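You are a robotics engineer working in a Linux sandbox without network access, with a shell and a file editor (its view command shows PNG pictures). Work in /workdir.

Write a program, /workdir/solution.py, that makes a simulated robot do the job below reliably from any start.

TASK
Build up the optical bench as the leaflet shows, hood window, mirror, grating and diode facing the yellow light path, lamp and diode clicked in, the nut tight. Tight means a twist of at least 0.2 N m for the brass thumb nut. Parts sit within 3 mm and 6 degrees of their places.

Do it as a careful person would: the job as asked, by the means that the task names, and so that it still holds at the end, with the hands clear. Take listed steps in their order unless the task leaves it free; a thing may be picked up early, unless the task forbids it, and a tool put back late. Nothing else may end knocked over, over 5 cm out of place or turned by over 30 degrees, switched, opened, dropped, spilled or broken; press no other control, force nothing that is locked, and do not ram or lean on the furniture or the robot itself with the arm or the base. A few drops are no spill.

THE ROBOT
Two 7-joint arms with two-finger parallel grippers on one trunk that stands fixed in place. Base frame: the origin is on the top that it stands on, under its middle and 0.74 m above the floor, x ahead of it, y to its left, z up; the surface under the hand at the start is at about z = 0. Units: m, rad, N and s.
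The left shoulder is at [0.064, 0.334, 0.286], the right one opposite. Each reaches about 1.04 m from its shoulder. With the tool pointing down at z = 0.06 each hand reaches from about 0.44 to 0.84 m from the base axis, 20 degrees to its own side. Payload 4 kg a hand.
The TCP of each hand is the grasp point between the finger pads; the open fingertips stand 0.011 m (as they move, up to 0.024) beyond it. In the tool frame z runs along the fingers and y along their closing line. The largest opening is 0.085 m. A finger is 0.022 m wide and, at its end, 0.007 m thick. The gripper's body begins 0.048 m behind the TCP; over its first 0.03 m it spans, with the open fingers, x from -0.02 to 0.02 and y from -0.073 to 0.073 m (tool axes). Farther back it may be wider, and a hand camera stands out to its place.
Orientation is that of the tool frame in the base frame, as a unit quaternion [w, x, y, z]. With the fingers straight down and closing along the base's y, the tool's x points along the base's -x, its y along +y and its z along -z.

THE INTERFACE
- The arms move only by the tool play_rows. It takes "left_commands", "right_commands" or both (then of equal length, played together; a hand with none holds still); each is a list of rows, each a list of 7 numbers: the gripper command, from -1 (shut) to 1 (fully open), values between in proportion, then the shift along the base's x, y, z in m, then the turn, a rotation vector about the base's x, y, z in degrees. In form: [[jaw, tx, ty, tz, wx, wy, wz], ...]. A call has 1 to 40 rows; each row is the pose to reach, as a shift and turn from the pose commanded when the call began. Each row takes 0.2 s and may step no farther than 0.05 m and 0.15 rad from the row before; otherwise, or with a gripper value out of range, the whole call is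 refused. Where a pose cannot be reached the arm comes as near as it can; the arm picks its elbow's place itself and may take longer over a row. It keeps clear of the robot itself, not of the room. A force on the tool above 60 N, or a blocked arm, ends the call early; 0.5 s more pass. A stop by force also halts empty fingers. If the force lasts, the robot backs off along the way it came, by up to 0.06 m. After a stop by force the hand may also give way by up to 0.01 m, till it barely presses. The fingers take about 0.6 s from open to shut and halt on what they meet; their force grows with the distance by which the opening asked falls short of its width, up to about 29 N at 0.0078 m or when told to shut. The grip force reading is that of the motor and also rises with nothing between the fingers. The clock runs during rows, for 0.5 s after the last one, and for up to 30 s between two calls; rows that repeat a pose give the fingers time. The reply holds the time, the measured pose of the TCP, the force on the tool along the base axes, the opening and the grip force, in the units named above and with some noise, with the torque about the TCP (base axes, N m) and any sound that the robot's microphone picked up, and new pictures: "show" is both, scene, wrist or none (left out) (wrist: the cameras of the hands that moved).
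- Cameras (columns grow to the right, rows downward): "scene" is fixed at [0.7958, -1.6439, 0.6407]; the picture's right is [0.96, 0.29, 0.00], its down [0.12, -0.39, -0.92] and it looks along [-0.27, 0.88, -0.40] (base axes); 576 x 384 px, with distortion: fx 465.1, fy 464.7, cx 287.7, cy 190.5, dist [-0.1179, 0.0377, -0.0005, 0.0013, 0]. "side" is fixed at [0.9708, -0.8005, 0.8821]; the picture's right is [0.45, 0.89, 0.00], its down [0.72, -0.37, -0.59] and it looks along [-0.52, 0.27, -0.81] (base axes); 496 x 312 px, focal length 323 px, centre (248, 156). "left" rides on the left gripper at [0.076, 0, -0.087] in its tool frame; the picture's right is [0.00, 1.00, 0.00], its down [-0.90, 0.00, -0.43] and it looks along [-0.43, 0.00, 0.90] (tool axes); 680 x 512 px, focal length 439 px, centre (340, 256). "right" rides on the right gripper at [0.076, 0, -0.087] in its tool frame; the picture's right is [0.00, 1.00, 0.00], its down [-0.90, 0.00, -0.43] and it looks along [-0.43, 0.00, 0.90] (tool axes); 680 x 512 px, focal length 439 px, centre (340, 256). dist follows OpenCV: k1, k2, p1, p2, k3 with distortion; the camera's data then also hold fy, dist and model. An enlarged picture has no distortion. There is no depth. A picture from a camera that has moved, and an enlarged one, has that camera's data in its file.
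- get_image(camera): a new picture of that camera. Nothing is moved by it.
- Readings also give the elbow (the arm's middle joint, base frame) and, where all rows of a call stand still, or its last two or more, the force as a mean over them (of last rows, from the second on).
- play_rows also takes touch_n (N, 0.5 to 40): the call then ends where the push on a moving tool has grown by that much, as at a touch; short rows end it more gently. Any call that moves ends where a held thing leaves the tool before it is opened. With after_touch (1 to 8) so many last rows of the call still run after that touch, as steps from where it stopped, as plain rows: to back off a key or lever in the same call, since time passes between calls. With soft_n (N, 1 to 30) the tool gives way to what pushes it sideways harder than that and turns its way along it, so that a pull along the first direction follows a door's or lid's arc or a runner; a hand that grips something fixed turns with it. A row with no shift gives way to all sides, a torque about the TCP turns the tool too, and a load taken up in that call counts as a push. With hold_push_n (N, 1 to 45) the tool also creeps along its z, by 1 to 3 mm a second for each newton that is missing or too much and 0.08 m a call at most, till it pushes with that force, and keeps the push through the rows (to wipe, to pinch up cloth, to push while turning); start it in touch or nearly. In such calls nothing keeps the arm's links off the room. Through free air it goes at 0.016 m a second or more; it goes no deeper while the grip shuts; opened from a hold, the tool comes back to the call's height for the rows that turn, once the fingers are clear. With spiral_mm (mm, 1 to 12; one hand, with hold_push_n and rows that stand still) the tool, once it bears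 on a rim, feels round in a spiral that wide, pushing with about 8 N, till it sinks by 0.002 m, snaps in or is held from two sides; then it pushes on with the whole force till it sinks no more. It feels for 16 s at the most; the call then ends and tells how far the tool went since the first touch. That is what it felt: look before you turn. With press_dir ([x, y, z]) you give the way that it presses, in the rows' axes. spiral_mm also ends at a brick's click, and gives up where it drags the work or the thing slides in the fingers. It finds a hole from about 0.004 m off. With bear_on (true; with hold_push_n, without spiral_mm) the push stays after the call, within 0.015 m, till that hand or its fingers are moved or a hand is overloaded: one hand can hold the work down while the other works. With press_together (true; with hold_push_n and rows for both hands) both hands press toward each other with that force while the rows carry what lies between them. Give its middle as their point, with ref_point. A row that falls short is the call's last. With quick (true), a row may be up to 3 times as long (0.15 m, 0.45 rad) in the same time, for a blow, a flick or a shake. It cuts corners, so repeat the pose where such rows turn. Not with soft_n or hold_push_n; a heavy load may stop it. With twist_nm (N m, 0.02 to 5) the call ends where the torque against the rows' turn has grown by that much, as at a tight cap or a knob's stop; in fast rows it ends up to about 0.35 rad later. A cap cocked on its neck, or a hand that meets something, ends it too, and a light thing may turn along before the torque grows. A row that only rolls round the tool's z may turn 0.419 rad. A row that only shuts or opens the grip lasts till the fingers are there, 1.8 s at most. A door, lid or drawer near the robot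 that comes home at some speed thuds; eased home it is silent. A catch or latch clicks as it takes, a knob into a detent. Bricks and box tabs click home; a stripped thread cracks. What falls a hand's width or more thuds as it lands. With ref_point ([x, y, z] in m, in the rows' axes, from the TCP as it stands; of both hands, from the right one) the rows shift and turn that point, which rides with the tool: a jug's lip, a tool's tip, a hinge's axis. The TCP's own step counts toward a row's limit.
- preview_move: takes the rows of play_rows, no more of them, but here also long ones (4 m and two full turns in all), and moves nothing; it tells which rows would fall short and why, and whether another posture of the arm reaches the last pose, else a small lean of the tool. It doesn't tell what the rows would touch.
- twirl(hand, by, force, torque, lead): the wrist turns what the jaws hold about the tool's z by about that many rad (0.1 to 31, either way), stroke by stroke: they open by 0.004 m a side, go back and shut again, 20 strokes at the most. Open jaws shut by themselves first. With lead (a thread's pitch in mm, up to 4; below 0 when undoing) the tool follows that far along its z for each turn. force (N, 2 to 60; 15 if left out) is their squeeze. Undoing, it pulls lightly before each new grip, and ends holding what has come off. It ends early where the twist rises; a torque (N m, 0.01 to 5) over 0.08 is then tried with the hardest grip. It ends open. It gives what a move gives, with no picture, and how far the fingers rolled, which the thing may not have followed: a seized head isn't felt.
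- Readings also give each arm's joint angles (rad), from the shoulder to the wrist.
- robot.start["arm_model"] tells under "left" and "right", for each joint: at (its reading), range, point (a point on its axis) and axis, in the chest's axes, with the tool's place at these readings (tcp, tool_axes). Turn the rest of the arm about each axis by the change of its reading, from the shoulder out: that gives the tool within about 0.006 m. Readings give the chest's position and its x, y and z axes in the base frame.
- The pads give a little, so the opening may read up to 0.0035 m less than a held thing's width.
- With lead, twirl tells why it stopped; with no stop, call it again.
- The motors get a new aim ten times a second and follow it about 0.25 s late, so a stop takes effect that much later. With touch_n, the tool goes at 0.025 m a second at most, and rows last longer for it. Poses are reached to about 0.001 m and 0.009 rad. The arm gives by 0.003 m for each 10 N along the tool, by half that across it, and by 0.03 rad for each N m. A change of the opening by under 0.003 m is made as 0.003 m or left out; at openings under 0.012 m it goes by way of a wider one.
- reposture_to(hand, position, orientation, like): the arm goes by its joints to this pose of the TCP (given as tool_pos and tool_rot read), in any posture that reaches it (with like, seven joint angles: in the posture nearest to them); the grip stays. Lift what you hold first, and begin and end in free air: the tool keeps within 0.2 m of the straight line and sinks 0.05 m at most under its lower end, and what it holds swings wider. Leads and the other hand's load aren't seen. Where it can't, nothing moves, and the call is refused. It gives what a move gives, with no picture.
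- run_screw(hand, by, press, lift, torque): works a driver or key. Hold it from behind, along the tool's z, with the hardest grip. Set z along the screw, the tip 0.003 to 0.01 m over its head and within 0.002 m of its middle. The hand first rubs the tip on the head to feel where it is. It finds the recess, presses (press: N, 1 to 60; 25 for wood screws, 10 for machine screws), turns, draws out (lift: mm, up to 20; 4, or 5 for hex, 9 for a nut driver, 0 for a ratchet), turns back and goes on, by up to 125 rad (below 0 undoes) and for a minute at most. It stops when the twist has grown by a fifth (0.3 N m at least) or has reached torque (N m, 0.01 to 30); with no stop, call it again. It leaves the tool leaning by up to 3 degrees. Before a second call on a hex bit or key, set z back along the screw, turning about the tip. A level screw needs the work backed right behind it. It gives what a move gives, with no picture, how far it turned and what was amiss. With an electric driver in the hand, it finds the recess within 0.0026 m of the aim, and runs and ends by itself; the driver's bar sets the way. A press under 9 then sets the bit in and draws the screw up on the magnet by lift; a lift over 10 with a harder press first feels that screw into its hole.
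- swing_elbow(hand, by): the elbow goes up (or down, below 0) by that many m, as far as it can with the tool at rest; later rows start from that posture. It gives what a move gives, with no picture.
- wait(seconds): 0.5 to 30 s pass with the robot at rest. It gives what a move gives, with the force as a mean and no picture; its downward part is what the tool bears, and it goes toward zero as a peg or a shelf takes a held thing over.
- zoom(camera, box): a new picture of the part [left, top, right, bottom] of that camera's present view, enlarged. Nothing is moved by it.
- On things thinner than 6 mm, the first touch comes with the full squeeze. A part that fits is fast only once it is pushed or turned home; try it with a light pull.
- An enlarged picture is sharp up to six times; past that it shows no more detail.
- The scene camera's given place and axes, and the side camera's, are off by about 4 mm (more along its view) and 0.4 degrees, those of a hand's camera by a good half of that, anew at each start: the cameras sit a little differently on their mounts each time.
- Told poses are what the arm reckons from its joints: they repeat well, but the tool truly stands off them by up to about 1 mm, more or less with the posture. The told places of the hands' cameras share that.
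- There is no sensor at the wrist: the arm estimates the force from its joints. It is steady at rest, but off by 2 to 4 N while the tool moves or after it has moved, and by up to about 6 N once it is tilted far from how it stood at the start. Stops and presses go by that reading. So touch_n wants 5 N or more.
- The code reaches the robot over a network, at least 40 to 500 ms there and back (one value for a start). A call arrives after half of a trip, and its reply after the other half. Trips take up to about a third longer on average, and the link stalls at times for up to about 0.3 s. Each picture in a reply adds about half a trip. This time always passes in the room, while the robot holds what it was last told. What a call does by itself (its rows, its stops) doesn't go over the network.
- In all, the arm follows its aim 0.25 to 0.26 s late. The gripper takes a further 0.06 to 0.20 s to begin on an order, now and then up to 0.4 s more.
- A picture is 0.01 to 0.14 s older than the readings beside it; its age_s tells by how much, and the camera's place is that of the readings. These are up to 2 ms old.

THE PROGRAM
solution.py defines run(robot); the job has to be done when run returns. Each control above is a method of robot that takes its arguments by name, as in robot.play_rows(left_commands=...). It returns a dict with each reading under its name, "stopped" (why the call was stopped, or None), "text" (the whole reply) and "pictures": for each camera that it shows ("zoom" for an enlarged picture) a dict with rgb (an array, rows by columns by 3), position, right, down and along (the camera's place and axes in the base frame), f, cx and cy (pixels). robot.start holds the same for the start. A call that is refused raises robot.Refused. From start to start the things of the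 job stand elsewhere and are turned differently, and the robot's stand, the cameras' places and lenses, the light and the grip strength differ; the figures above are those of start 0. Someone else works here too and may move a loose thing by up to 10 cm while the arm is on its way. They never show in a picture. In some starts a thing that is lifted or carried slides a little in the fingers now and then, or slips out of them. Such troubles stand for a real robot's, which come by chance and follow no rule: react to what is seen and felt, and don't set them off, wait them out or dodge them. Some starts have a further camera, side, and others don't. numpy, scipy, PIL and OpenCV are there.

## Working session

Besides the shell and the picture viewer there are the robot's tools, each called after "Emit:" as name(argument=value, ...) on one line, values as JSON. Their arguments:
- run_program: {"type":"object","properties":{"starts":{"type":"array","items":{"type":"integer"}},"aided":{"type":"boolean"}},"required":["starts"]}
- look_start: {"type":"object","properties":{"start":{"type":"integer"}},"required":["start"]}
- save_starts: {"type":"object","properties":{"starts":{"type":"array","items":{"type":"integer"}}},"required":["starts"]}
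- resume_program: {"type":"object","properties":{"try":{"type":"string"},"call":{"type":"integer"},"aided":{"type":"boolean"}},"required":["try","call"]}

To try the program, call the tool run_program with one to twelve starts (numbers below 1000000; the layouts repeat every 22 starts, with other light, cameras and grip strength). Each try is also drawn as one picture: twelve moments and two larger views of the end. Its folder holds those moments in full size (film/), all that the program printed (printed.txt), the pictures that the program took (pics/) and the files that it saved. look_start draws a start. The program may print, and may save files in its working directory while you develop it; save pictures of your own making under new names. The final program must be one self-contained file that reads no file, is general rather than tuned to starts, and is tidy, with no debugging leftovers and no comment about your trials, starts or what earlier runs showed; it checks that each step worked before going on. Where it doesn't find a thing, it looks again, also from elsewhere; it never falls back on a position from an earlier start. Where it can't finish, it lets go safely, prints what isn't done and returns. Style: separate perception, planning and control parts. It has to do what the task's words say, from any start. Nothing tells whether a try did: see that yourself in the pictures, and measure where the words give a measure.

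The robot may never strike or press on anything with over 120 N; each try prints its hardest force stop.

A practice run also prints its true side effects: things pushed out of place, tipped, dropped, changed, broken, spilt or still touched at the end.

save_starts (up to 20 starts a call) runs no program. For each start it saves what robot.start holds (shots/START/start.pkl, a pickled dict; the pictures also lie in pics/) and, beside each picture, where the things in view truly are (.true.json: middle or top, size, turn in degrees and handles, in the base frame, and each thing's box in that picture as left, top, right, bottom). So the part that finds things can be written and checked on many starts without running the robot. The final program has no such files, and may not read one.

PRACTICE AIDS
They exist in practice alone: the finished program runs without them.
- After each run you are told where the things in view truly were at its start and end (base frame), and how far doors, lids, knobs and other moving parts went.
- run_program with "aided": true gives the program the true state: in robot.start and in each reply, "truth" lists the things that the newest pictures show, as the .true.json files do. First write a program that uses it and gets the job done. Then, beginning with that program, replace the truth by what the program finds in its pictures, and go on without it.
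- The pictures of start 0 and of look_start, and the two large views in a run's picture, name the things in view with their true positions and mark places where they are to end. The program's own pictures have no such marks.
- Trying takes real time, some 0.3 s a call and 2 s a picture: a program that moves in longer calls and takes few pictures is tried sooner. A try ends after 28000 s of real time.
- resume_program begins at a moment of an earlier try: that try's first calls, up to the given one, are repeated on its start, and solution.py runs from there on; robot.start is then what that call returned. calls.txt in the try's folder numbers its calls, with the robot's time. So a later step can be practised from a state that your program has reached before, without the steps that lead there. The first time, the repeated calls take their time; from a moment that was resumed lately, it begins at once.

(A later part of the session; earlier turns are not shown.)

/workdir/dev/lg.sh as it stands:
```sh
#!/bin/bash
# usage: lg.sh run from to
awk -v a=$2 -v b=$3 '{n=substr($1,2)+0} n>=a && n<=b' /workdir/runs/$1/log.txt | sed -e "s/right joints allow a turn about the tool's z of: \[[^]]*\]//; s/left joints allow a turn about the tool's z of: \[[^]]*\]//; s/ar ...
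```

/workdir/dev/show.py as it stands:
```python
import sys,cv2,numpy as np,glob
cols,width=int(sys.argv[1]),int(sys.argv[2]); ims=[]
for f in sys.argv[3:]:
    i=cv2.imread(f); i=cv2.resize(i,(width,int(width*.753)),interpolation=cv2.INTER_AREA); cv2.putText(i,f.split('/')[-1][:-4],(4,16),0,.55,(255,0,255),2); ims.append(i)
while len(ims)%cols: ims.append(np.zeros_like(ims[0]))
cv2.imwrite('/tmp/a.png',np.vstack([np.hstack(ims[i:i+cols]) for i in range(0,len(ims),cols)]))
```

```bash
cd /workdir; dev/lg.sh 016_start24 203 345
```

```text
[203]  bench True s0.81 [-0.1  0.   0.1] 0.02deg z-0.1
[203]  follow grating True m1.16 [-0.2  0.8 -0. ] 1.3deg low 15.1 misfit [-0.3 -0.3  0.5] 1.3
[203] == complete diode t502
[203] grasp diode w14 sp9 cost 9.8 tilt 55/58 0.2s
[203] == inspect diode t502
[204]   grip 85.2 -> 85.3 F [ 1.3  0.1 -0.4]
[210]  review diode m1.62 [-0.   0.3  0.1] 0.6deg 
[210] grasp diode w14 sp9 cost 9.7 tilt 55/58 0.4s
[211]   grip 23.0 -> 23.2 F [4.  1.5 1.4]
[212]   go q [-1.15  1.02 -0.02  1.52 -1.42  0.89  2.19] room 0.74 off 1.5 t536
[213]  follow diode True m1.00 [-0.   0.1 -0. ] 1.8deg low -0.3 
[213] grasp diode w14 sp9 cost 9.1 tilt 55/58 0.3s
[216]   move touch=8 off [ 0.1 -0.3  0.2] F [0.5 1.9 1.3] w23.2 
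[217]   grip 0.0 -> 13.6 F [0.4 2.  1.5]
[219]  held diode m0.96 [-0.7  0.3  0.3] rot [-0.  0. -0.]
[219] place diode ('rest [0. 0. 1.] at [ 574. -726.    0.]', 'tilt 58') 0.2s
[221]   go q [-1.12  1.09 -0.    1.45 -1.29  1.07 -1.32] room 0.92 off 0.8 t563
[222]  held diode m1.15 [0.1 0.3 0.1] rot [ 0.  0. -0.]
[224]   move touch=6 off [-0.3 -0.3  0.4] F [1.9 1.9 2.4] w13.6 
[225]   grip 23.0 -> 22.8 F [2.1 2.  1.8]
[226] grasp diode w2 sp9 cost 2.0 tilt 0/0 0.1s
[227]   grip 11.1 -> 10.8 F [1.3 2.2 1.3]
[229]   go q [-0.67  0.96 -0.04  0.9   0.03  1.28  2.21] room 0.59 off 0.9 t587
[230]  follow diode True m1.09 [-0.  -0.5  0.1] 0.2deg low -0.0 
[230] grasp diode w2 sp9 cost 1.3 tilt 0/0 0.2s
[233]   move touch=8 off [-0.3  0.4 -0.4] F [0.1 0.3 1.6] w10.8 
[234]   grip 0.0 -> 2.4 F [-0.1  0.   1.8]
[236]  held diode m0.77 [0.  0.6 0.3] rot [ 0. -0. -0.]
[236] place diode ('seat', 'tilt 0') 0.0s
[237]   go q [-0.65  0.75  0.01  1.44 -0.02  0.95  0.18] room 0.80 off 1.0 t608
[238]  held diode m0.66 [-0.1 -0.1 -0.3] rot [0. 0. 0.]
[238]  bench True s0.80 [-0.2  0.   0.1] -0.03deg z-0.0
[240]  held diode m0.62 [-0.1 -0.3 -0.4] rot [-0.  0.  0.]
[240]  bench True s0.80 [0.2 0.  0. ] -0.00deg z-0.0
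[242]   move touch=8 off [-0.2  0.3  0.4] F [ 1.9 -0.8  1. ] w2.4 
[243]   press 12 off [ 0.5 -0.4  1.9] F [ 2.3 -0.2  4.5] clicks 1
[244]   press 20 off [ 0.5 -0.4  1.8] F [ 2.3 -0.3  4.6] clicks 1
[245]   press 30 off [ 0.4 -0.6  1.7] F [ 2.4 -0.3  4.4] clicks 1
[246]   grip 11.1 -> 10.8 F [ 1.8 -2.1  1.6]
[248]  bench True s0.82 [-0.2 -0.1 -0.2] 0.00deg z-0.2
[248]  follow diode True m0.94 [-0.2  0.6  0. ] 1.1deg low 16.3 misfit [ 0.3 -0.1  1.7] 1.3
[248] == push_home diode t628
[248] grasp diode w2 sp9 cost 1.3 tilt 1/0 0.0s
[249]   go q [-0.64  0.7   0.02  1.38 -0.02  1.07  0.17] room 0.92 off 1.4 t630
[250]  follow diode True m0.94 [ 0.1  0.2 -0. ] 0.0deg low 16.3 misfit [ 0.5 -0.1  1.7] 1.3
[250] grasp diode w2 sp9 cost 1.3 tilt 1/0 0.2s
[253]   move touch=8 off [ 0.  -0.4  0. ] F [-0.6  0.2  1.9] w10.8 
[254]   grip 0.0 -> 2.4 F [-0.4  0.4  1.9]
[255]   press 12 off [0.1 0.1 2.1] F [0.  0.2 4.8] clicks 1
[256]   press 20 off [0.1 0.1 2.1] F [0.2 0.1 5. ] clicks 1
[257]   press 30 off [0.1 0.1 2.1] F [0.5 0.  5.1] clicks 1
[258]   grip 11.1 -> 10.8 F [0.5 0.1 2.3]
[260]  bench True s0.82 [-0.2 -0.1 -0.2] 0.01deg z-0.4
[260]  follow diode True m0.92 [ 0.1 -0.  -0. ] 1.1deg low 16.1 misfit [ 0.2 -0.7  1.8] 2.2
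[260] == push_home diode t653
[260] grasp diode w30 sp9 cost 2.0 tilt 7/8 0.1s
[261]   grip 39.0 -> 38.8 F [ 0.8  1.9 -0.6]
[262]   go q [-0.57  0.69  0.    1.46  0.14  0.98  1.54] room 0.83 off 0.8 t661
[263]  follow diode True m1.19 [ 0.5  0.5 -0. ] 1.4deg low 16.1 misfit [ 0.9 -0.9  1.8] 1.3
[263] grasp diode w30 sp9 cost 1.4 tilt 8/8 0.2s
[266]   move touch=8 off [-0.7  0.8 -0.2] F [0.7 0.7 0.4] w38.8 
[267]   grip 0.0 -> 30.0 F [0.6 0.6 0.7]
[268]   press 12 off [0.1 0.  1.8] F [-0.1  1.4  4.3] clicks 1
[269]   press 20 off [ 0.1 -0.1  1.8] F [-0.3  1.4  4.3] clicks 1
[270]   press 30 off [ 0.1 -0.1  1.8] F [-0.5  1.   4.4] clicks 1
[271]   grip 39.0 -> 38.8 F [0.9 0.3 0.2]
[273]  bench True s0.80 [0.5 0.6 0. ] -0.04deg z-0.4
[273]  follow diode True m1.13 [ 1.   1.1 -0. ] 7.8deg low 15.3 misfit [ 2.5 -0.5  1.5] 7.5
[273] == push_home diode t684
[273] grasp diode w30 sp9 cost 2.1 tilt 8/15 0.1s
[274]   go q [-0.54  0.69  0.03  1.46  0.14  0.99 -1.59] room 0.84 off 1.2 t695
[275]  follow diode True m0.98 [-1.7 -2.8  0. ] 7.9deg low 15.6 misfit [-0.7 -0.3  1.5] 2.5
[275] grasp diode w30 sp9 cost 1.5 tilt 15/15 0.2s
[278]   move touch=8 off [-0.4 -0.   0.2] F [1.1 1.  2.6] w38.8 
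[279]   grip 0.0 -> 30.0 F [1.  0.7 2.7]
[280]   press 12 off [ 0.3 -0.2  2. ] F [0.  1.6 6.9] clicks 1
[281]   press 20 off [ 0.2 -0.3  2. ] F [-0.1  1.8  7.1] clicks 1
[282]   TEXT  | heard: snap
[282]   press 30 off [0.2 0.  1. ] F [2.4 0.  4.6] clicks 2
[283]   grip 39.0 -> 38.8 F [1.6 0.8 1. ]
[285]  bench True s0.81 [-0.5 -0.4  0.3] 0.09deg z-0.1
[285] == complete cell t718
[285] grasp cell None 4.8s
[285] == inspect cell t718
[286]   grip 85.2 -> 85.3 F [1.  0.9 0.5]
[293]  review cell m0.92 [-0.3  0.2 -0. ] 0.2deg 
[293] grasp cell None 4.5s
[293] == make_room cell t743
[293] grasp nut w25 sp9 cost 8.0 tilt 37/90 0.7s
[294]   grip 34.1 -> 34.9 F [0.3 0.9 2.4]
[296]   go q [-0.58  1.07  0.    1.02  0.31  0.45 -0.46] room 0.30 off 1.5 t759
[297]  follow nut True m1.31 [-0.2 -0.3  0. ] 1.0deg low 1.2 
[297] grasp nut w25 sp9 cost 7.3 tilt 30/82 0.5s
[300]   move touch=8 off [-0.3  0.1 -0.2] F [0.6 0.2 2.7] w34.9 
[301]   grip 0.0 -> 25.6 F [ 0.8 -0.1  2.8]
[303]  held nut m1.29 [-0.3  0.3  1.8] rot [ 0.  0. -0.]
[303] place nut ('rest [-1.  0.  0.] at [ 578.5 -703.    12.6]', 'tilt 8') 0.6s
[305]   go q [-0.69  0.96  0.03  1.17 -0.17  0.97 -1.94] room 0.82 off 1.0 t781
[306]  held nut m1.41 [0.  0.2 0.1] rot [-0.  0. -0.]
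[308]   move touch=6 off [ 0.3 -0.2  0.9] F [ 1.1 -0.5  0.7] w25.6 
[309]   grip 34.1 -> 34.4 F [ 1.2 -0.8  1. ]
[310] grasp cell None 4.8s
[310] == inspect cell t790
[311]   grip 85.2 -> 84.8 F [3.4 1.4 0.4]
[317]  review cell m1.10 [-0.1  0.  -0.3] 0.5deg 
[317] grasp cell None 5.3s
[317] == make_room cell t809
[317] PRINT Trying again: the cell can't be gripped.
[317] grasp cell None 4.7s
[317] == inspect cell t809
[323]  review cell m0.93 [ 0.5 -0.2  0.1] 1.0deg 
[323] grasp cell w30 sp18 cost 13.1 tilt 33/45 4.1s
[324]   grip 48.0 -> 48.0 F [3.5 1.6 1.1]
[326]   go q [-0.42  1.12  0.03  0.75  0.33  0.79 -0.51] room 0.45 off 1.1 t850
[327]  follow cell True m1.11 [-0.4 -0.1 -0. ] 0.5deg low -0.5 
[327] grasp cell w30 sp18 cost 13.4 tilt 48/60 4.1s
[328]   go q [-0.38  1.01  0.02  1.25  1.25  0.35 -1.46] room 0.20 off 0.6 t859
[329]  follow cell True m0.95 [ 0. -0.  0.] 0.5deg low -0.6 
[329] grasp cell w30 sp18 cost 13.1 tilt 48/60 4.2s
[332]   move touch=8 off [0.6 0.5 0.2] F [-1.5  2.4  2.5] w48.0 
[333]   grip 0.0 -> 0.0 F [-1.3  1.3  2.8]
[334]   grip 48.0 -> 47.6 F [0.3 1.7 0.8]
[335] == inspect cell t878
[336]   grip 85.2 -> 85.3 F [1.3 2.  1.7]
[342]  review cell m1.18 [  5.1 -11.2  -1.3] 18.2deg 
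[342] PRINT Trying again: the fingers did not get hold of the cell.
[342] grasp cell w53 sp14 cost 12.2 tilt 47/52 4.1s
[342] == inspect cell t891
```

```bash
cd /workdir; dev/lg.sh 016_start24 433 526
```

```text
[433]  review cell m1.15 [ 2.1 -4.5 -3.5] 15.0deg 
[433] PRINT Trying again: the fingers did not get hold of the cell.
[433] grasp cell w53 sp9 cost 10.8 tilt 39/38 3.2s
[433] == inspect cell t1161
[439]  review cell m1.15 [-0.4  0.4  0.6] 1.7deg 
[439] grasp cell w53 sp9 cost 11.2 tilt 37/38 3.2s
[440]   grip 62.0 -> 62.4 F [-1.5  1.1  1.6]
[442]   go q [-0.71  1.19  0.    0.73 -0.51  0.72 -2.28] room 0.43 off 0.5 t1200
[443]  follow cell True m1.13 [-0.8  0.2 -0.2] 0.6deg low -0.4 
[443] grasp cell w53 sp9 cost 10.5 tilt 38/38 2.7s
[446]   move touch=8 off [-0.1  0.2 -0.2] F [1.  1.5 1. ] w62.4 
[447]   grip 0.0 -> 52.8 F [0.5 2.2 1.4]
[449]  held cell m1.07 [0.3 0.7 0.4] rot [ 0. -0.  0.]
[449] place cell ('rest [0. 0. 1.] at [ 669.9 -621.8    0. ]', 'tilt 38') 0.1s
[451]   go q [-0.73  0.95  0.01  1.41 -0.99  0.73 -1.26] room 0.58 off 1.0 t1221
[452]  held cell m1.20 [-0.2 -0.1 -0.2] rot [-0.  0. -0.]
[454]   move touch=6 off [0.3 0.2 0.2] F [ 2.5  1.7 -0.8] w52.8 
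[455]   grip 62.0 -> 62.9 F [0.9 1.4 1.8]
[456] grasp cell w30 sp9 cost 1.3 tilt 0/0 0.1s
[457]   grip 39.0 -> 38.8 F [2.1 2.3 0.7]
[459]   go q [-0.44  1.04 -0.01  0.78  0.    1.32  2.4 ] room 0.48 off 1.2 t1246
[460]  follow cell True m1.06 [ 1.1 -0.1 -0. ] 0.5deg low -0.4 
[460] grasp cell w30 sp9 cost 0.6 tilt 0/0 0.2s
[463]   move touch=8 off [ 0.1 -0.3  0.5] F [ 2.5 -0.5  0.3] w38.8 
[464]   grip 0.0 -> 29.5 F [ 2.3 -0.9  1.2]
[466]  held cell m0.89 [0.1 0.4 1.4] rot [ 0.  0. -0.]
[466] place cell ('seat', 'tilt 0') 0.0s
[467]   go q [-0.5   0.73  0.03  1.39 -0.02  1.01  0.06] room 0.86 off 0.4 t1268
[468]  held cell m0.92 [-0.1  0.2 -0.4] rot [ 0.  0. -0.]
[468]  bench True s0.76 [ 0.4 -0.3  0.1] -0.05deg z0.1
[470]  held cell m0.93 [0.  0.1 0. ] rot [ 0.  0. -0.]
[470]  bench True s0.76 [-0.2  0.1 -0.3] 0.01deg z-0.3
[472]   move touch=8 off [ 0.3 -0.3  0.9] F [0.5 1.2 0.4] w29.5 
[473]   grip 39.0 -> 39.6 F [1.4 0.6 0.5]
[475]  bench True s0.80 [-0.   0.1 -0.1] -0.02deg z-0.4
[475]  follow cell True m1.17 [ 0.1  0.  -0. ] 0.5deg low 14.4 misfit [-0.1 -0.4 -0.1] 0.5
[475] == complete nut t1285
[475] grasp nut w25 sp9 cost 3.9 tilt 60/30 0.0s
[476]   grip 34.1 -> 34.4 F [ 1.9  1.5 -0.4]
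[478]   go q [-1.23  1.1  -0.02  1.47 -1.22  1.15  2.51] room 0.45 off 0.9 t1298
[479]  follow nut True m1.28 [-1.4  3.3 -0.4] 0.1deg low 0.0 
[479] grasp nut w25 sp9 cost 3.3 tilt 60/30 0.2s
[482]   move touch=8 off [-0.2 -0.6  0.6] F [1.7 2.4 1.8] w34.4 
[483]   grip 0.0 -> 25.2 F [2.1 2.2 2.1]
[485]  held nut m1.35 [0.1 0.3 0. ] rot [-0.  0.  0.]
[485] place nut ('seat', 'tilt 30') 0.0s
[487]   go q [-0.23  0.85  0.    1.35  0.56  1.15  1.03] room 0.85 off 0.4 t1321
[488]  held nut m1.34 [0.2 0.1 0.4] rot [-0. -0. -0.]
[488]  bench True s0.76 [0.6 0.3 0.2] 0.01deg z-0.2
[490]  held nut m1.30 [-0.2 -0.  -0.2] rot [ 0. -0. -0.]
[490]  bench True s0.75 [-0.   0.2 -0.1] 0.02deg z-0.3
[492]   move touch=8 off [0.3 0.4 7.5] F [ 0.5 -0.4  2.3] w25.2 the force on the tool changed 
[493]   grip 34.1 -> 34.4 F [ 0.4 -0.4  1.9]
[495]  bench True s0.77 [-0.2  0.1  0.2] 0.02deg z-0.1
[495]  follow nut True m1.37 [ 0.1  0.2 -0.1] 0.4deg low 55.2 misfit [ 0.7 -0.1  6.4] 0.5
[495] == tighten t1333
[496]   go q [-0.52  0.7  -0.    1.34 -0.01  1.1   1.57] room 0.89 off 1.6 t1337
[497]  bench True s0.82 [-0.1 -0.1 -0. ] -0.01deg z-0.2
[497]  follow nut True m1.42 [-0.2 -0.2  0. ] 1.5deg low 55.0 misfit [ 0.4 -0.1  6.4] 2.1
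[500]   move touch=8 off [ 0.2 -0.1  0.3] F [ 1.1 -0.4  0.1] w34.4 
[501]   TEXT fingers rolled: 17.628 | strokes: 6
[502]   TEXT fingers rolled: 15.533 | strokes: 6
[503]   TEXT fingers rolled: 6.737 | strokes: 10 | stopped: it turns too hard, or the strokes slip, at about 0.49 N m
[504]   TEXT fingers rolled: 0.593 | strokes: 2
[505]   TEXT fingers rolled: 0.175 | strokes: 2 | stopped: the twist at the wrist rose to the torque asked for
[506]   grip 39.2 -> 39.2 F [1.8 0.8 2.4]
[507] == inspect nut t1592
[508]   grip 85.2 -> 85.3 F [2.5 2.1 0.9]
[514]  bench True s0.78 [ 0.1 -0.7  0. ] 0.03deg z-0.1
[514]  review nut m0.77 [-2.3 -1.7 -3.8] 28.7deg misfit [-2.2  1.2  2.6] 27.9
[514] PRINT Trying again: the nut is not tight yet.
[514] grasp nut w25 sp9 cost 2.0 tilt 20/8 0.0s
[515]   grip 34.1 -> 34.4 F [ 4.1  1.1 -0.1]
[517]   go q [-0.32  0.92  0.02  1.01  0.27  1.45 -2.31] room 0.54 off 1.0 t1614
[518]  follow nut True m1.55 [0.8 0.9 0. ] 18.2deg low 50.2 misfit [-1.   0.9  2.6] 10.8
[518] grasp nut w25 sp9 cost 1.4 tilt 18/8 0.2s
[521]   move touch=8 off [ 0.5 -0.2 -0.1] F [-1.2 -0.3  4. ] w34.4 
[522]   grip 0.0 -> 26.0 F [-0.7  0.9  3.2]
[523]   TEXT  | stopped in row 7 (right hand): the held thing left the tool; the commanded pose is now the measured one
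[523]   move  off [ 0.3 -0.7  1. ] F [-0.2  0.7  2.2] w0.0 the held thing left the tool; 
[523] PRINT Trying again: the nut has left the hand.
[523] == search nut t1627
[524]   grip 85.2 -> 85.3 F [-0.2 -0.8  0.6]
```

```bash
cd /workdir; dev/lg.sh 016_start24 342 432 | grep -v "grip 85\|go q"; ls runs/016_start24/dbg | tr '\n' ' ' | cut -c1-1500; python3 dev/show.py 3 520 runs/016_start24/dbg/{293_review0,293_review1,329_follow_cell,342_review0,514_review0,514_review1}.jpg
```

```text
[342]  review cell m1.18 [  5.1 -11.2  -1.3] 18.2deg 
[342] PRINT Trying again: the fingers did not get hold of the cell.
[342] grasp cell w53 sp14 cost 12.2 tilt 47/52 4.1s
[342] == inspect cell t891
[348]  review cell m1.15 [-0.3  0.1  0.3] 0.4deg 
[348] grasp cell w53 sp14 cost 12.1 tilt 47/52 4.1s
[349]   grip 67.0 -> 67.2 F [0.2 1.  3.4]
[352]  follow cell True m1.29 [ 0.3 -0.4  0. ] 0.6deg low -0.4 
[352] grasp cell w53 sp14 cost 11.5 tilt 46/52 4.0s
[355]   move touch=8 off [-0.  -0.2  0.3] F [1.3 2.8 0.5] w67.2 
[356]   grip 0.0 -> 56.0 F [0.5 2.3 1.1]
[357]   grip 67.0 -> 67.2 F [0.6 2.3 1. ]
[358] == inspect cell t949
[365]  review cell m1.11 [ 0.2 -0.5 -0.6] 1.1deg 
[365] PRINT Trying again: the fingers did not get hold of the cell.
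[365] grasp cell w53 sp18 cost 13.8 tilt 39/45 3.4s
[365] == inspect cell t967
[371]  review cell m1.14 [-0.3  0.   0.4] 0.3deg 
[371] grasp cell w53 sp18 cost 13.9 tilt 39/45 4.2s
[372]   grip 71.0 -> 71.3 F [1.9 2.8 0.8]
[375]  follow cell True m1.14 [0.2 0.4 0. ] 0.4deg low -0.4 
[375] grasp cell w53 sp18 cost 13.2 tilt 39/45 4.0s
[378]   move touch=8 off [-0.4  0.2 -0. ] F [0.3 2.8 0.5] w71.3 
[379]   grip 0.0 -> 58.0 F [0.5 2.8 0.8]
[380]   grip 71.0 -> 71.3 F [0.3 2.9 0.5]
[381] == inspect cell t1026
[388]  review cell m1.11 [-0.4 -0.6 -0.5] 0.6deg 
[388] PRINT Trying again: the fingers did not get hold of the cell.
[388] grasp cell w53 sp14 cost 13.9 tilt 46/52 4.0s
[388] == inspect cell t1040
[394]  review cell m1.07 [0.5 0.2 0.5] 0.5deg 
[394] grasp cell w53 sp14 cost 14.0 tilt 46/52 4.2s
[395]   grip 67.0 -> 67.2 F [1.2 2.1 0. ]
[398]  follow cell True m1.30 [-0.1 -0.5  0. ] 0.3deg low -0.5 
[398] grasp cell w53 sp14 cost 13.3 tilt 46/52 3.7s
[401]   move touch=8 off [-0.4  0.1 -0.4] F [0.9 3.4 1.9] w67.2 
[402]   grip 0.0 -> 56.0 F [1.1 3.8 2.3]
[403]   grip 67.0 -> 67.2 F [0.7 3.5 2.2]
[404] == inspect cell t1089
[411]  review cell m1.11 [-0.1 -0.5 -0.2] 1.2deg 
[411] PRINT Trying again: the fingers did not get hold of the cell.
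[411] grasp cell w53 sp18 cost 14.9 tilt 39/45 4.1s
[411] == inspect cell t1102
[417]  review cell m1.05 [-0.4 -0.3  0. ] 0.3deg 
[417] grasp cell w53 sp18 cost 14.7 tilt 39/45 4.4s
[418]   grip 71.0 -> 71.3 F [1.9 3.7 1. ]
[420]  follow cell True m1.30 [ 0.4 -0.2  0. ] 0.1deg low -0.7 
[420] grasp cell w53 sp18 cost 14.1 tilt 39/45 4.4s
[423]   move touch=8 off [0.2 0.  0.7] F [0.1 3.2 2.6] w71.3 
[424]   grip 0.0 -> 45.6 F [1.2 4.5 1.2]
[425]   grip 71.0 -> 70.8 F [ 0.8  3.3 -0.1]
[426] == inspect cell t1147
034_review0.jpg 034_review1.jpg 034_review2.jpg 037_follow_lamp.jpg 043_held.jpg 046_held.jpg 053_follow_lamp.jpg 059_held.jpg 062_held.jpg 064_held.jpg 080_review0.jpg 080_review1.jpg 080_review2.jpg 085_follow_hood.jpg 091_held.jpg 096_held.jpg 103_follow_hood.jpg 109_held.jpg 111_held.jpg 113_held.jpg 125_review0.jpg 125_review1.jpg 125_review2.jpg 128_follow_lens.jpg 134_held.jpg 137_held.jpg 139_held.jpg 144_follow_lens.jpg 148_follow_slit.jpg 154_held.jpg 157_held.jpg 159_held.jpg 164_follow_slit.jpg 167_follow_mirror.jpg 173_held.jpg 176_held.jpg 178_held.jpg 183_follow_mirror.jpg 187_follow_grating.jpg 193_held.jpg 196_held.jpg 198_held.jpg 203_follow_grating.jpg 210_review0.jpg 210_review1.jpg 210_review2.jpg 213_follow_diode.jpg 219_held.jpg 222_held.jpg 230_follow_diode.jpg 236_held.jpg 238_held.jpg 240_held.jpg 248_follow_diode.jpg 250_follow_diode.jpg 260_follow_diode.jpg 263_follow_diode.jpg 273_follow_diode.jpg 275_follow_diode.jpg 293_review0.jpg 293_review1.jpg 293_review2.jpg 297_follow_nut.jpg 303_held.jpg 306_held.jpg 317_review0.jpg 317_review1.jpg 317_review2.jpg 323_review0.jpg 323_review1.jpg 323_review2.jpg 327_follow_cell.jpg 329_follow_cell.jpg 342_review0.jpg 342_review1.jpg 342_review2.jpg 348_review0.jpg 348_review1.jpg 348_review2.jpg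 352_follow_cell.jpg 365_review0.jpg 365_review1.jpg 365_review2.jpg 371_review0.jpg 371_review1.jpg 371_review2.jpg 375_follow_cell.jpg 388_review0.jpg 388_review1.jpg 388_review2.jpg 394_review0.jpg 394_review1.jp
```

View /tmp/a.png

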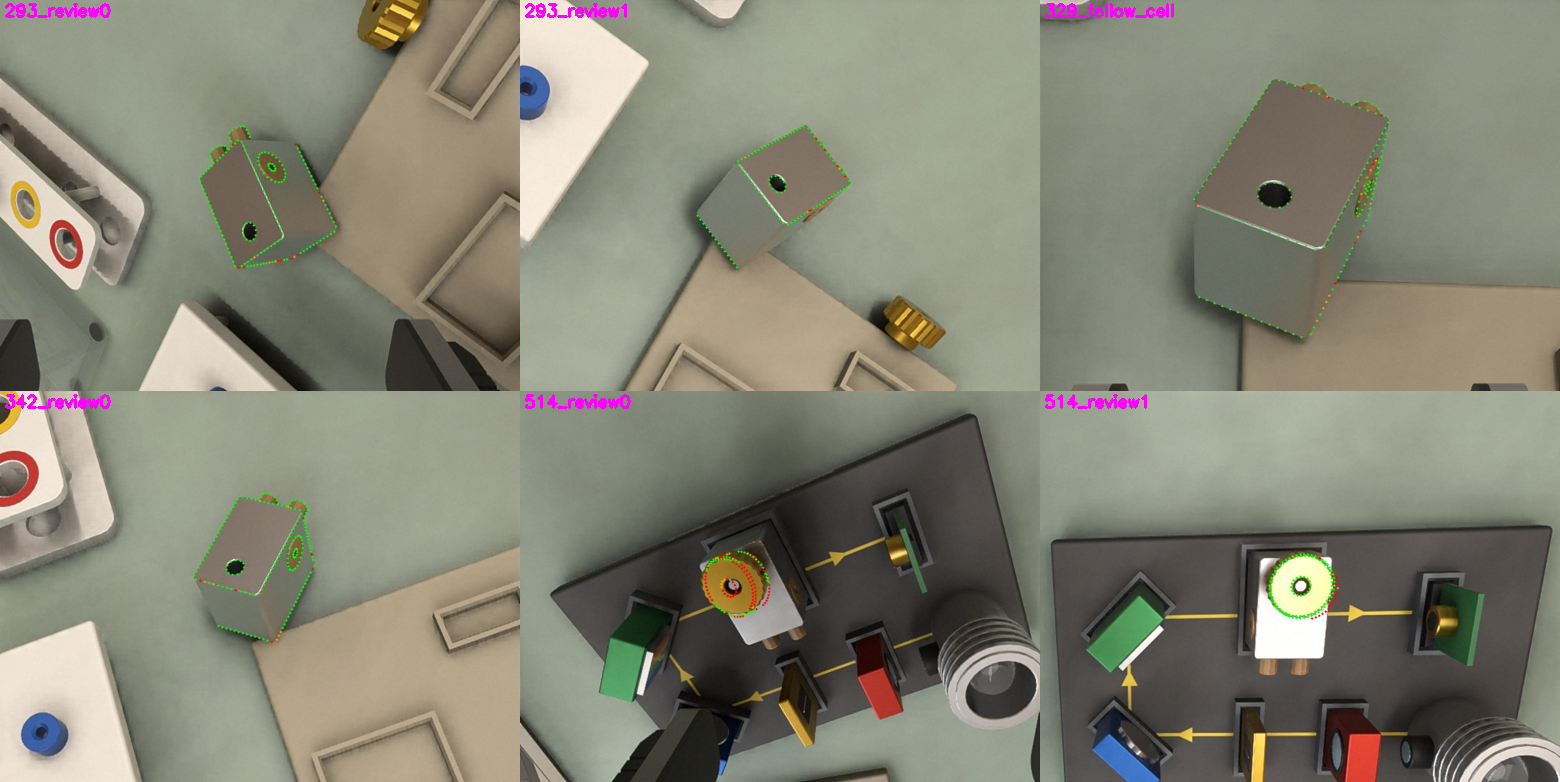

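```bash
cd /workdir; grep -n "find" runs/016_start25/log.txt | cut -c1-150; n=$(grep "complete nut" runs/016_start25/log.txt | cut -d']' -f1 | tr -d '['); dev/lg.sh 016_start25 $n 1000 | head -24; dev/lg.sh 016_start29 0 1000 | grep "==\|PRINT\|TEXT" | head -70
```

```text
2:[29] find lens (array([ 385.1, -337.1,   20. ]), array([0., 0., 1.])) 1.2s
3:[29] find mirror (array([ 636. , -571.2,   20. ]), array([-0.,  0.,  1.])) 1.2s
4:[29] find grating (array([ 639.4, -713.1,   28. ]), array([0., 0., 1.])) 1.2s
5:[29] find diode (array([ 537.2, -723.6,    5.3]), array([ 0.99, -0.02, -0.12])) 1.2s
6:[29] find slit (array([ 321. , -372.8,   28. ]), array([-0.,  0.,  1.])) 1.2s
7:[29] find nut (array([ 785.8, -687.7,    7.5]), array([-0.,  0., -1.])) 1.0s
8:[29] find hood (array([ 292.2, -270.1,   41. ]), array([-0.,  0.,  1.])) 2.5s
9:[29] find cell (array([ 689. , -677.7,   25. ]), array([0., 0., 1.])) 2.0s
10:[29] find lamp False 8.4s
23:[49] find lamp (array([ 339.3, -308.1,   16.6]), array([-0.77, -0.62,  0.18])) 0.9s
262:[298] find nut (array([ 805.5, -684. ,    7.5]), array([-0.,  0., -1.])) 0.5s
[265]  bench True s0.73 [-0.2  0.3 -0.1] 0.01deg z-0.1
[265]  follow cell True m1.23 [ 0.6  0.3 -0. ] 2.3deg low 14.3 misfit [0.2 0.5 0.4] 2.0
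[265] == complete nut t631
[265] grasp nut w25 sp6 cost 13.5 tilt 53/128 3.7s
[265] == inspect nut t631
[266]   grip 85.2 -> 84.8 F [ 1.9  0.3 -0.6]
[272]  review nut m1.38 [ 0.3 -0.6  0. ] 0.0deg 
[272] grasp nut w25 sp5 cost 19.5 tilt 38/142 3.8s
[273]   grip 30.1 -> 30.5 F [1.3 2.1 0.8]
[274]   go q [-0.74  1.2   0.03  0.73 -0.74  1.07 -1.62] room 0.43 off 1.1 t663
[275]  follow nut True m1.36 [-1.1 -0.7 -0. ] 0.0deg low 0.0 
[275] grasp nut w25 sp5 cost 18.7 tilt 53/128 4.1s
[277]   go q [-0.86  1.24 -0.03  0.89 -1.05  1.03  1.89] room 0.59 off 0.7 t680
[278]  follow nut True m1.43 [ 1.   0.9 -0. ] 0.0deg low 0.0 
[278] grasp nut w25 sp5 cost 19.2 tilt 52/128 4.0s
[281]   move touch=8 off [-0.2  0.2  0.5] F [1.6 2.9 0.7] w30.5 
[282]   grip 0.0 -> 0.0 F [1.2 2.2 0.9]
[283]   grip 30.1 -> 30.0 F [1.2 2.2 0.9]
[284] == inspect nut t698
[285]   grip 85.2 -> 85.3 F [1.9 2.6 1.5]
[291]  review nut m-0.39 LOST
[291] PRINT Trying again: the nut is not where it should be.
[291] == search nut t711
[298] find nut ([ 805.5, -684. ,    7.5]), [-0.,  0., -1.])) 0.5s
[31] == complete lamp t63
[67]   TEXT  | heard: snap
[70] == complete hood t170
[113] == inspect hood t290
[121] == complete lens t305
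[121] == inspect lens t305
[139]   TEXT stopped (right hand): the held thing left the tool; the commanded pose is now the measured one
[139] PRINT Trying again: a move fell short: stopped (right hand): the held thing left the tool; the commanded pose is now the measured one.
[139] == search lens t350
[175]   TEXT stopped (right hand): the held thing left the tool; the commanded pose is now the measured one
[175] PRINT Trying again: a move fell short: stopped (right hand): the held thing left the tool; the commanded pose is now the measured one.
[175] == search lens t432
[201] == complete slit t480
[212] == inspect slit t505
[219] PRINT Trying again: the slit is not where it should be.
[219] == search slit t513
[225] == inspect slit t525
[267] == inspect slit t613
[274] PRINT Trying again: the slit does not sit right.
[274] == inspect slit t623
[299] == inspect slit t664
[306] == complete mirror t672
[325] == complete grating t707
[343] == complete diode t746
[366] == push_home diode t816
[377]   TEXT  | heard: snap
[380] == complete cell t844
[380] == inspect cell t844
[390] PRINT Trying again: the cell is not where it was.
[390] == search cell t874
[397] == inspect cell t890
[415] PRINT Trying again: a move fell short: None.
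[419] == search cell t950
[435]   TEXT  | stops so far: 1 | stopped in row 6 (right hand): the held thing left the tool; the commanded pose is now the measured one
[435] PRINT Trying again: the cell has left the hand.
[435] == search cell t993
[453] PRINT Trying again: a move fell short: None.
[458] == search cell t1049
[473]   TEXT  | stops so far: 2 | stopped in row 6 (right hand): the held thing left the tool; the commanded pose is now the measured one
[473] PRINT Trying again: the cell has left the hand.
[473] == search cell t1084
[499] == complete nut t1139
[520] == tighten t1180
[527]   TEXT stops so far: 2 | fingers rolled: 17.628 | strokes: 6
[528]   TEXT stops so far: 2 | fingers rolled: 15.708 | strokes: 6
[529]   TEXT stops so far: 2 | fingers rolled: 4.835 | strokes: 5 | stopped: it turns too hard, or the strokes slip, at about 0.40 N m
[530]   TEXT stops so far: 2 | fingers rolled: 0.593 | strokes: 1
[531]   TEXT stops so far: 2 | fingers rolled: 0.593 | strokes: 2
[532]   TEXT stops so far: 2 | fingers rolled: 0.175 | strokes: 2 | stopped: the twist at the wrist rose to the torque asked for
[534] == inspect nut t1414
[541] PRINT Trying again: the nut is not tight yet.
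[541] == inspect nut t1424
[557]   TEXT stops so far: 2 | stopped (right hand): the held thing left the tool; the commanded pose is now the measured one
[557] PRINT Trying again: a move fell short: stopped (right hand): the held thing left the tool; the commanded pose is now the measured one.
[557] == search nut t1456
[564] == resurvey t1468
[585] PRINT Trying again: the nut is nowhere to be seen.
[585] == search nut t1509
[585] == resurvey t1509
[606] PRINT Trying again: the nut is nowhere to be seen.
[606] == search nut t1558
[606] == resurvey t1558
[629] PRINT Trying again: the nut is nowhere to be seen.
[629] == search nut t1609
[629] == resurvey t1609
[649] PRINT Trying again: the nut is nowhere to be seen.
[649] == search nut t1652
[649] == resurvey t1652
[669] PRINT Trying again: the nut is nowhere to be seen.
[669] == search nut t1695
```

```bash
cd /workdir; dev/lg.sh 016_start29 121 300 170 | grep -v "grip 85\|bench True"
```

```text
[121]  review hood m1.01 [ 1.5  0.5 -2.8] 1.6deg misfit [ 0.1  0.1 -0.4] 1.7
[121] == complete lens t305
[121] grasp lens w40 sp9 cost 7.6 tilt 22/90 1.2s
[121] == inspect lens t305
[129]  review lens m1.64 [ 0.6  0.2 -1. ] 0.3deg 
[129] grasp lens w40 sp9 cost 7.5 tilt 22/90 1.3s
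[130]   grip 49.0 -> 49.2 F [0.8 1.  0.9]
[131]   go q [ 0.11  0.46 -0.02  2.25  0.2   0.82  0.21] room 0.25 off 1.2 t331
[132]  follow lens True m1.77 [ 1.2 -0.4  1. ] 0.2deg low 0.0 
[132] grasp lens w40 sp9 cost 6.9 tilt 22/90 0.6s
[135]   move touch=8 off [ 0.3 -0.   0.2] F [0.  0.2 0.9] w49.2 
[136]   grip 0.0 -> 40.0 F [-0.1  0.1  4. ]
[138]  held lens m1.60 [0.3 0.8 0.7] rot [-0.  0.  0.]
[138] place lens ('rest [-1.  0.  0.] at [ 575.6 -785.2    7. ]', 'tilt 23') 2.4s
[139]   TEXT stopped (right hand): the held thing left the tool; the commanded pose is now the measured one
[139] PRINT Trying again: a move fell short: stopped (right hand): the held thing left the tool; the commanded pose is now the measured one.
[139] == search lens t350
[146] find lens ([ 477.1, -468.6,    7. ]), [ 1., -0., -0.])) 0.6s
[146] grasp lens w30 sp9 cost 6.8 tilt 0/90 0.4s
[147]   grip 39.0 -> 38.8 F [ 0.  -0.2  1.3]
[149]   go q [-0.33  0.57 -0.    1.83  0.    0.74 -1.15] room 0.59 off 0.8 t369
[150]  follow lens True m1.68 [-0.4 -0.2  0. ] 0.1deg low 0.0 
[150] grasp lens w30 sp9 cost 6.2 tilt 0/90 0.2s
[153]   move touch=8 off [-1.1  0.3  0.2] F [-0.5  1.   2.3] w38.8 
[154]   grip 0.0 -> 30.0 F [-0.1 -0.2  2.1]
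[156]  held lens m1.58 [0.  1.2 1.8] rot [0. 0. 0.]
[156] place lens ('rest [-1.  0.  0.] at [ 555.6 -445.2    7. ]', 'tilt 0') 2.7s
[159]   go q [-0.26  0.77  0.02  1.6  -0.01  0.78  1.85] room 0.63 off 1.0 t396
[160]  held lens m1.60 [-0.1  0.2 -0.6] rot [-0. -0.  0.]
[162]   move touch=6 off [-0.6 -0.1 -0.1] F [-0.6 -0.2  0.3] w30.0 
[163]   grip 39.0 -> 38.8 F [-0.5 -0.3  0.5]
[164] grasp lens w30 sp9 cost 3.9 tilt 60/30 0.0s
[166]   go q [-0.87  1.42 -0.34  0.66 -0.42  1.81  2.31] room 0.18 off 1.7 t410
[167]  follow lens True m1.66 [-0.6 -0.3  0.6] 0.3deg low 0.0 
[167] grasp lens w30 sp9 cost 3.2 tilt 60/30 0.1s
[170]   move touch=8 off [ 0.3 -0.3  0.3] F [-1.4 -3.6  0.8] w38.8 
[171]   grip 0.0 -> 30.0 F [-1.2 -3.7  0.9]
[173]  held lens m1.57 [ 1.9  0.9 -0.8] rot [-0.  0.  0.]
[173] place lens ('seat', 'tilt 30') 0.0s
[175]   TEXT stopped (right hand): the held thing left the tool; the commanded pose is now the measured one
[175] PRINT Trying again: a move fell short: stopped (right hand): the held thing left the tool; the commanded pose is now the measured one.
[175] == search lens t432
[182] find lens ([ 475.7, -573.1,   38.2]), [-0.56, -0.46,  0.69])) 0.5s
[182] grasp lens w30 sp9 cost 2.9 tilt 28/30 0.1s
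[183]   grip 39.0 -> 38.8 F [ 0.  -0.3  0.5]
[184]   go q [-0.95  0.63 -0.01  1.76 -0.64  0.9   0.81] room 0.74 off 1.5 t452
[185]  follow lens True m1.67 [ 0.5 -0.4 -0. ] 2.0deg low 13.8 misfit [-11.    2.    4.2] 47.9
[185] grasp lens w30 sp9 cost 2.5 tilt 28/30 0.2s
[188]   move touch=8 off [ 0.5  0.2 -0.2] F [ 0.1 -0.8  0.8] w38.8 
[189]   grip 0.0 -> 30.0 F [-0.2 -0.5  0.9]
[191]  held lens m1.43 [-0.4  0.9  0.9] rot [-0.  0.  0.]
[191] place lens ('seat', 'tilt 30') 0.0s
[193]   go q [-0.62  1.09  0.01  0.92 -0.13  1.65 -0.21] room 0.34 off 0.6 t470
[194]  held lens m1.42 [-0.3  0.3 -0.4] rot [0. 0. 0.]
[196]  held lens m1.39 [ 0.2 -0.2  0.3] rot [ 0. -0.  0.]
[198]   move touch=8 off [-0.5  0.1  0.1] F [-2.7  1.6  2.9] w30.0 
[199]   grip 39.0 -> 38.8 F [-0.8 -1.   1.4]
[201]  follow lens True m1.42 [-0.2  0.2  0.1] 0.8deg low 13.8 misfit [-0.8 -0.2 -0.7] 0.7
[201] == complete slit t480
[201] grasp slit w32 sp9 cost 1.3 tilt 0/0 0.1s
[202]   grip 48.0 -> 48.0 F [-1.3 -0.6  1.3]
[203]   grip 41.0 -> 40.8 F [-1.3 -0.7  1.2]
[205]   go q [-0.36  0.4  -0.02  2.08  0.02  0.67  1.14] room 0.42 off 0.8 t492
[206]  follow slit True m0.43 [ 2.1  0.6 -0. ] 9.2deg low 6.6 
[206] grasp slit w32 sp9 cost 0.7 tilt 5/8 0.2s
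[209]   move touch=8 off [ 0.  -0.  -0.3] F [ 0.  -0.6  2.8] w40.8 
[210]   grip 0.0 -> 0.0 F [-0.4 -0.9  1.1]
[211]   grip 41.0 -> 40.4 F [-0.4 -0.8  1.1]
[212] == inspect slit t505
[219]  review slit m0.02 LOST
[219] PRINT Trying again: the slit is not where it should be.
[219] == search slit t513
[225] find slit ([ 386.1, -462.9,   13.5]), [ 0.99,  0.02, -0.17])) 0.7s
[225] grasp slit w32 sp9 cost 8.1 tilt 40/60 0.4s
[225] == inspect slit t525
[231]  review slit m1.83 [ 0.3 -0.5  0.1] 1.3deg 
[231] grasp slit w32 sp9 cost 8.1 tilt 40/60 0.5s
[232]   grip 41.0 -> 41.2 F [-0.2 -1.1  1. ]
[233]   go q [-1.12  0.63  0.02  2.2  -0.95  0.85 -0.38] room 0.30 off 1.0 t541
[234]  follow slit True m1.56 [-1.6  1.2 -0.1] 1.4deg low 6.6 
[234] grasp slit w32 sp9 cost 7.5 tilt 41/60 0.3s
[237]   move touch=8 off [-0.7 -0.5  0.9] F [-0.4 -1.6  1.2] w41.2 
[238]   grip 0.0 -> 32.0 F [-0.6 -1.8  0.2]
[240]  held slit m1.35 [0.8 1.1 0.9] rot [ 0. -0.  0.]
[240] place slit ('rest [0. 0. 1.] at [ 555.9 -445.6    0. ]', 'tilt 60') 1.5s
[243]   go q [-0.83  1.3  -0.35  1.   -0.46  1.56  2.36] room 0.43 off 1.1 t568
[244]  held slit m1.47 [-0.1 -0.2  0.1] rot [-0. -0. -0.]
[246]   move touch=6 off [0.3 0.  1.6] F [-0.9 -1.6  2. ] w32.0 
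[247]   grip 41.0 -> 40.8 F [-1.5 -1.4 -0.4]
[248] grasp slit w32 sp9 cost 1.3 tilt 8/8 0.0s
[250]   go q [-0.35  0.71 -0.04  1.51 -0.12  0.98  1.97] room 0.83 off 0.9 t582
[251]  follow slit True m1.13 [ 0.2  0.7 -0. ] 1.0deg low 1.0 
[251] grasp slit w32 sp9 cost 0.7 tilt 7/8 0.2s
[254]   move touch=8 off [-0.1 -0.6  0.8] F [ 0.1 -0.4  0.4] w40.8 
[255]   grip 0.0 -> 32.0 F [ 0.  -1.   0.5]
[257]  held slit m1.34 [-0.2  0.7  2.4] rot [-0. -0.  0.]
[257] place slit ('seat', 'tilt 8') 0.0s
[259]   go q [-0.52  0.7   0.04  1.64  0.03  0.68 -0.34] room 0.53 off 0.6 t602
[260]  held slit m1.39 [0.  0.3 0. ] rot [-0.  0.  0.]
[262]  held slit m1.34 [-0.   0.1 -0.1] rot [-0. -0.  0.]
[264]   move touch=8 off [-0.   0.2  0.7] F [-0.4 -1.6  1.8] w32.0 
[265]   grip 41.0 -> 40.8 F [ 0.2 -1.8  2.4]
[267]  follow slit True m1.00 [ 1.6 -2.  -0. ] 6.0deg low 13.8 misfit [ 2.4  0.1 -0.3] 6.2
[267] == inspect slit t613
[274]  review slit m0.78 [-0.8  1.6 -0.8] 178.3deg misfit [ 0.7  0.6 -1.1] 178.7
[274] PRINT Trying again: the slit does not sit right.
[274] grasp slit w6 sp9 cost 8.2 tilt 46/135 0.1s
[274] == inspect slit t623
[280]  review slit m0.88 [ 0.3 -0.6  1.2] 177.4deg misfit [1.4 0.4 0.1] 3.7
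[280] grasp slit w32 sp9 cost 1.3 tilt 4/0 0.2s
[281]   grip 41.0 -> 40.8 F [-1.2 -1.9  1.1]
[283]   go q [-0.52  0.68  0.02  1.5   0.05  0.92 -0.36] room 0.77 off 0.6 t640
[284]  follow slit True m1.06 [ 0.6 -1.2 -0. ] 3.7deg low 14.3 misfit [2.7 0.1 0.1] 6.3
[284] grasp slit w32 sp9 cost 0.6 tilt 6/0 0.2s
[287]   move touch=8 off [ 0.4 -0.1 -0.2] F [-0.7 -1.   1.3] w40.8 
[288]   grip 0.0 -> 32.0 F [-0.2 -0.9  1.4]
[290]  held slit m1.28 [-0.3  0.8 -1.5] rot [ 0.3 -7.   0.6]
[290] place slit ('seat', 'tilt 7') 0.0s
[291]   go q [-0.53  0.71  0.02  1.63  0.04  0.69 -0.34] room 0.54 off 1.1 t653
[292]  held slit m1.39 [-0.1  0.1 -0.3] rot [-0.  0.  0.]
[294]  held slit m1.33 [-0.1 -0.1 -0. ] rot [ 0.  0. -0.]
[296]   move touch=8 off [ 1.  -0.5  4.5] F [ 0.8 -2.6  2.9] w32.0 the force on the tool changed 
[297]   grip 41.0 -> 40.8 F [ 0.  -1.8  2.2]
[299]  follow slit True m0.97 [-0.1  0.3 -0. ] 1.4deg low 18.1 misfit [0.9 0.6 3.5] 1.1
[299] == inspect slit t664
```

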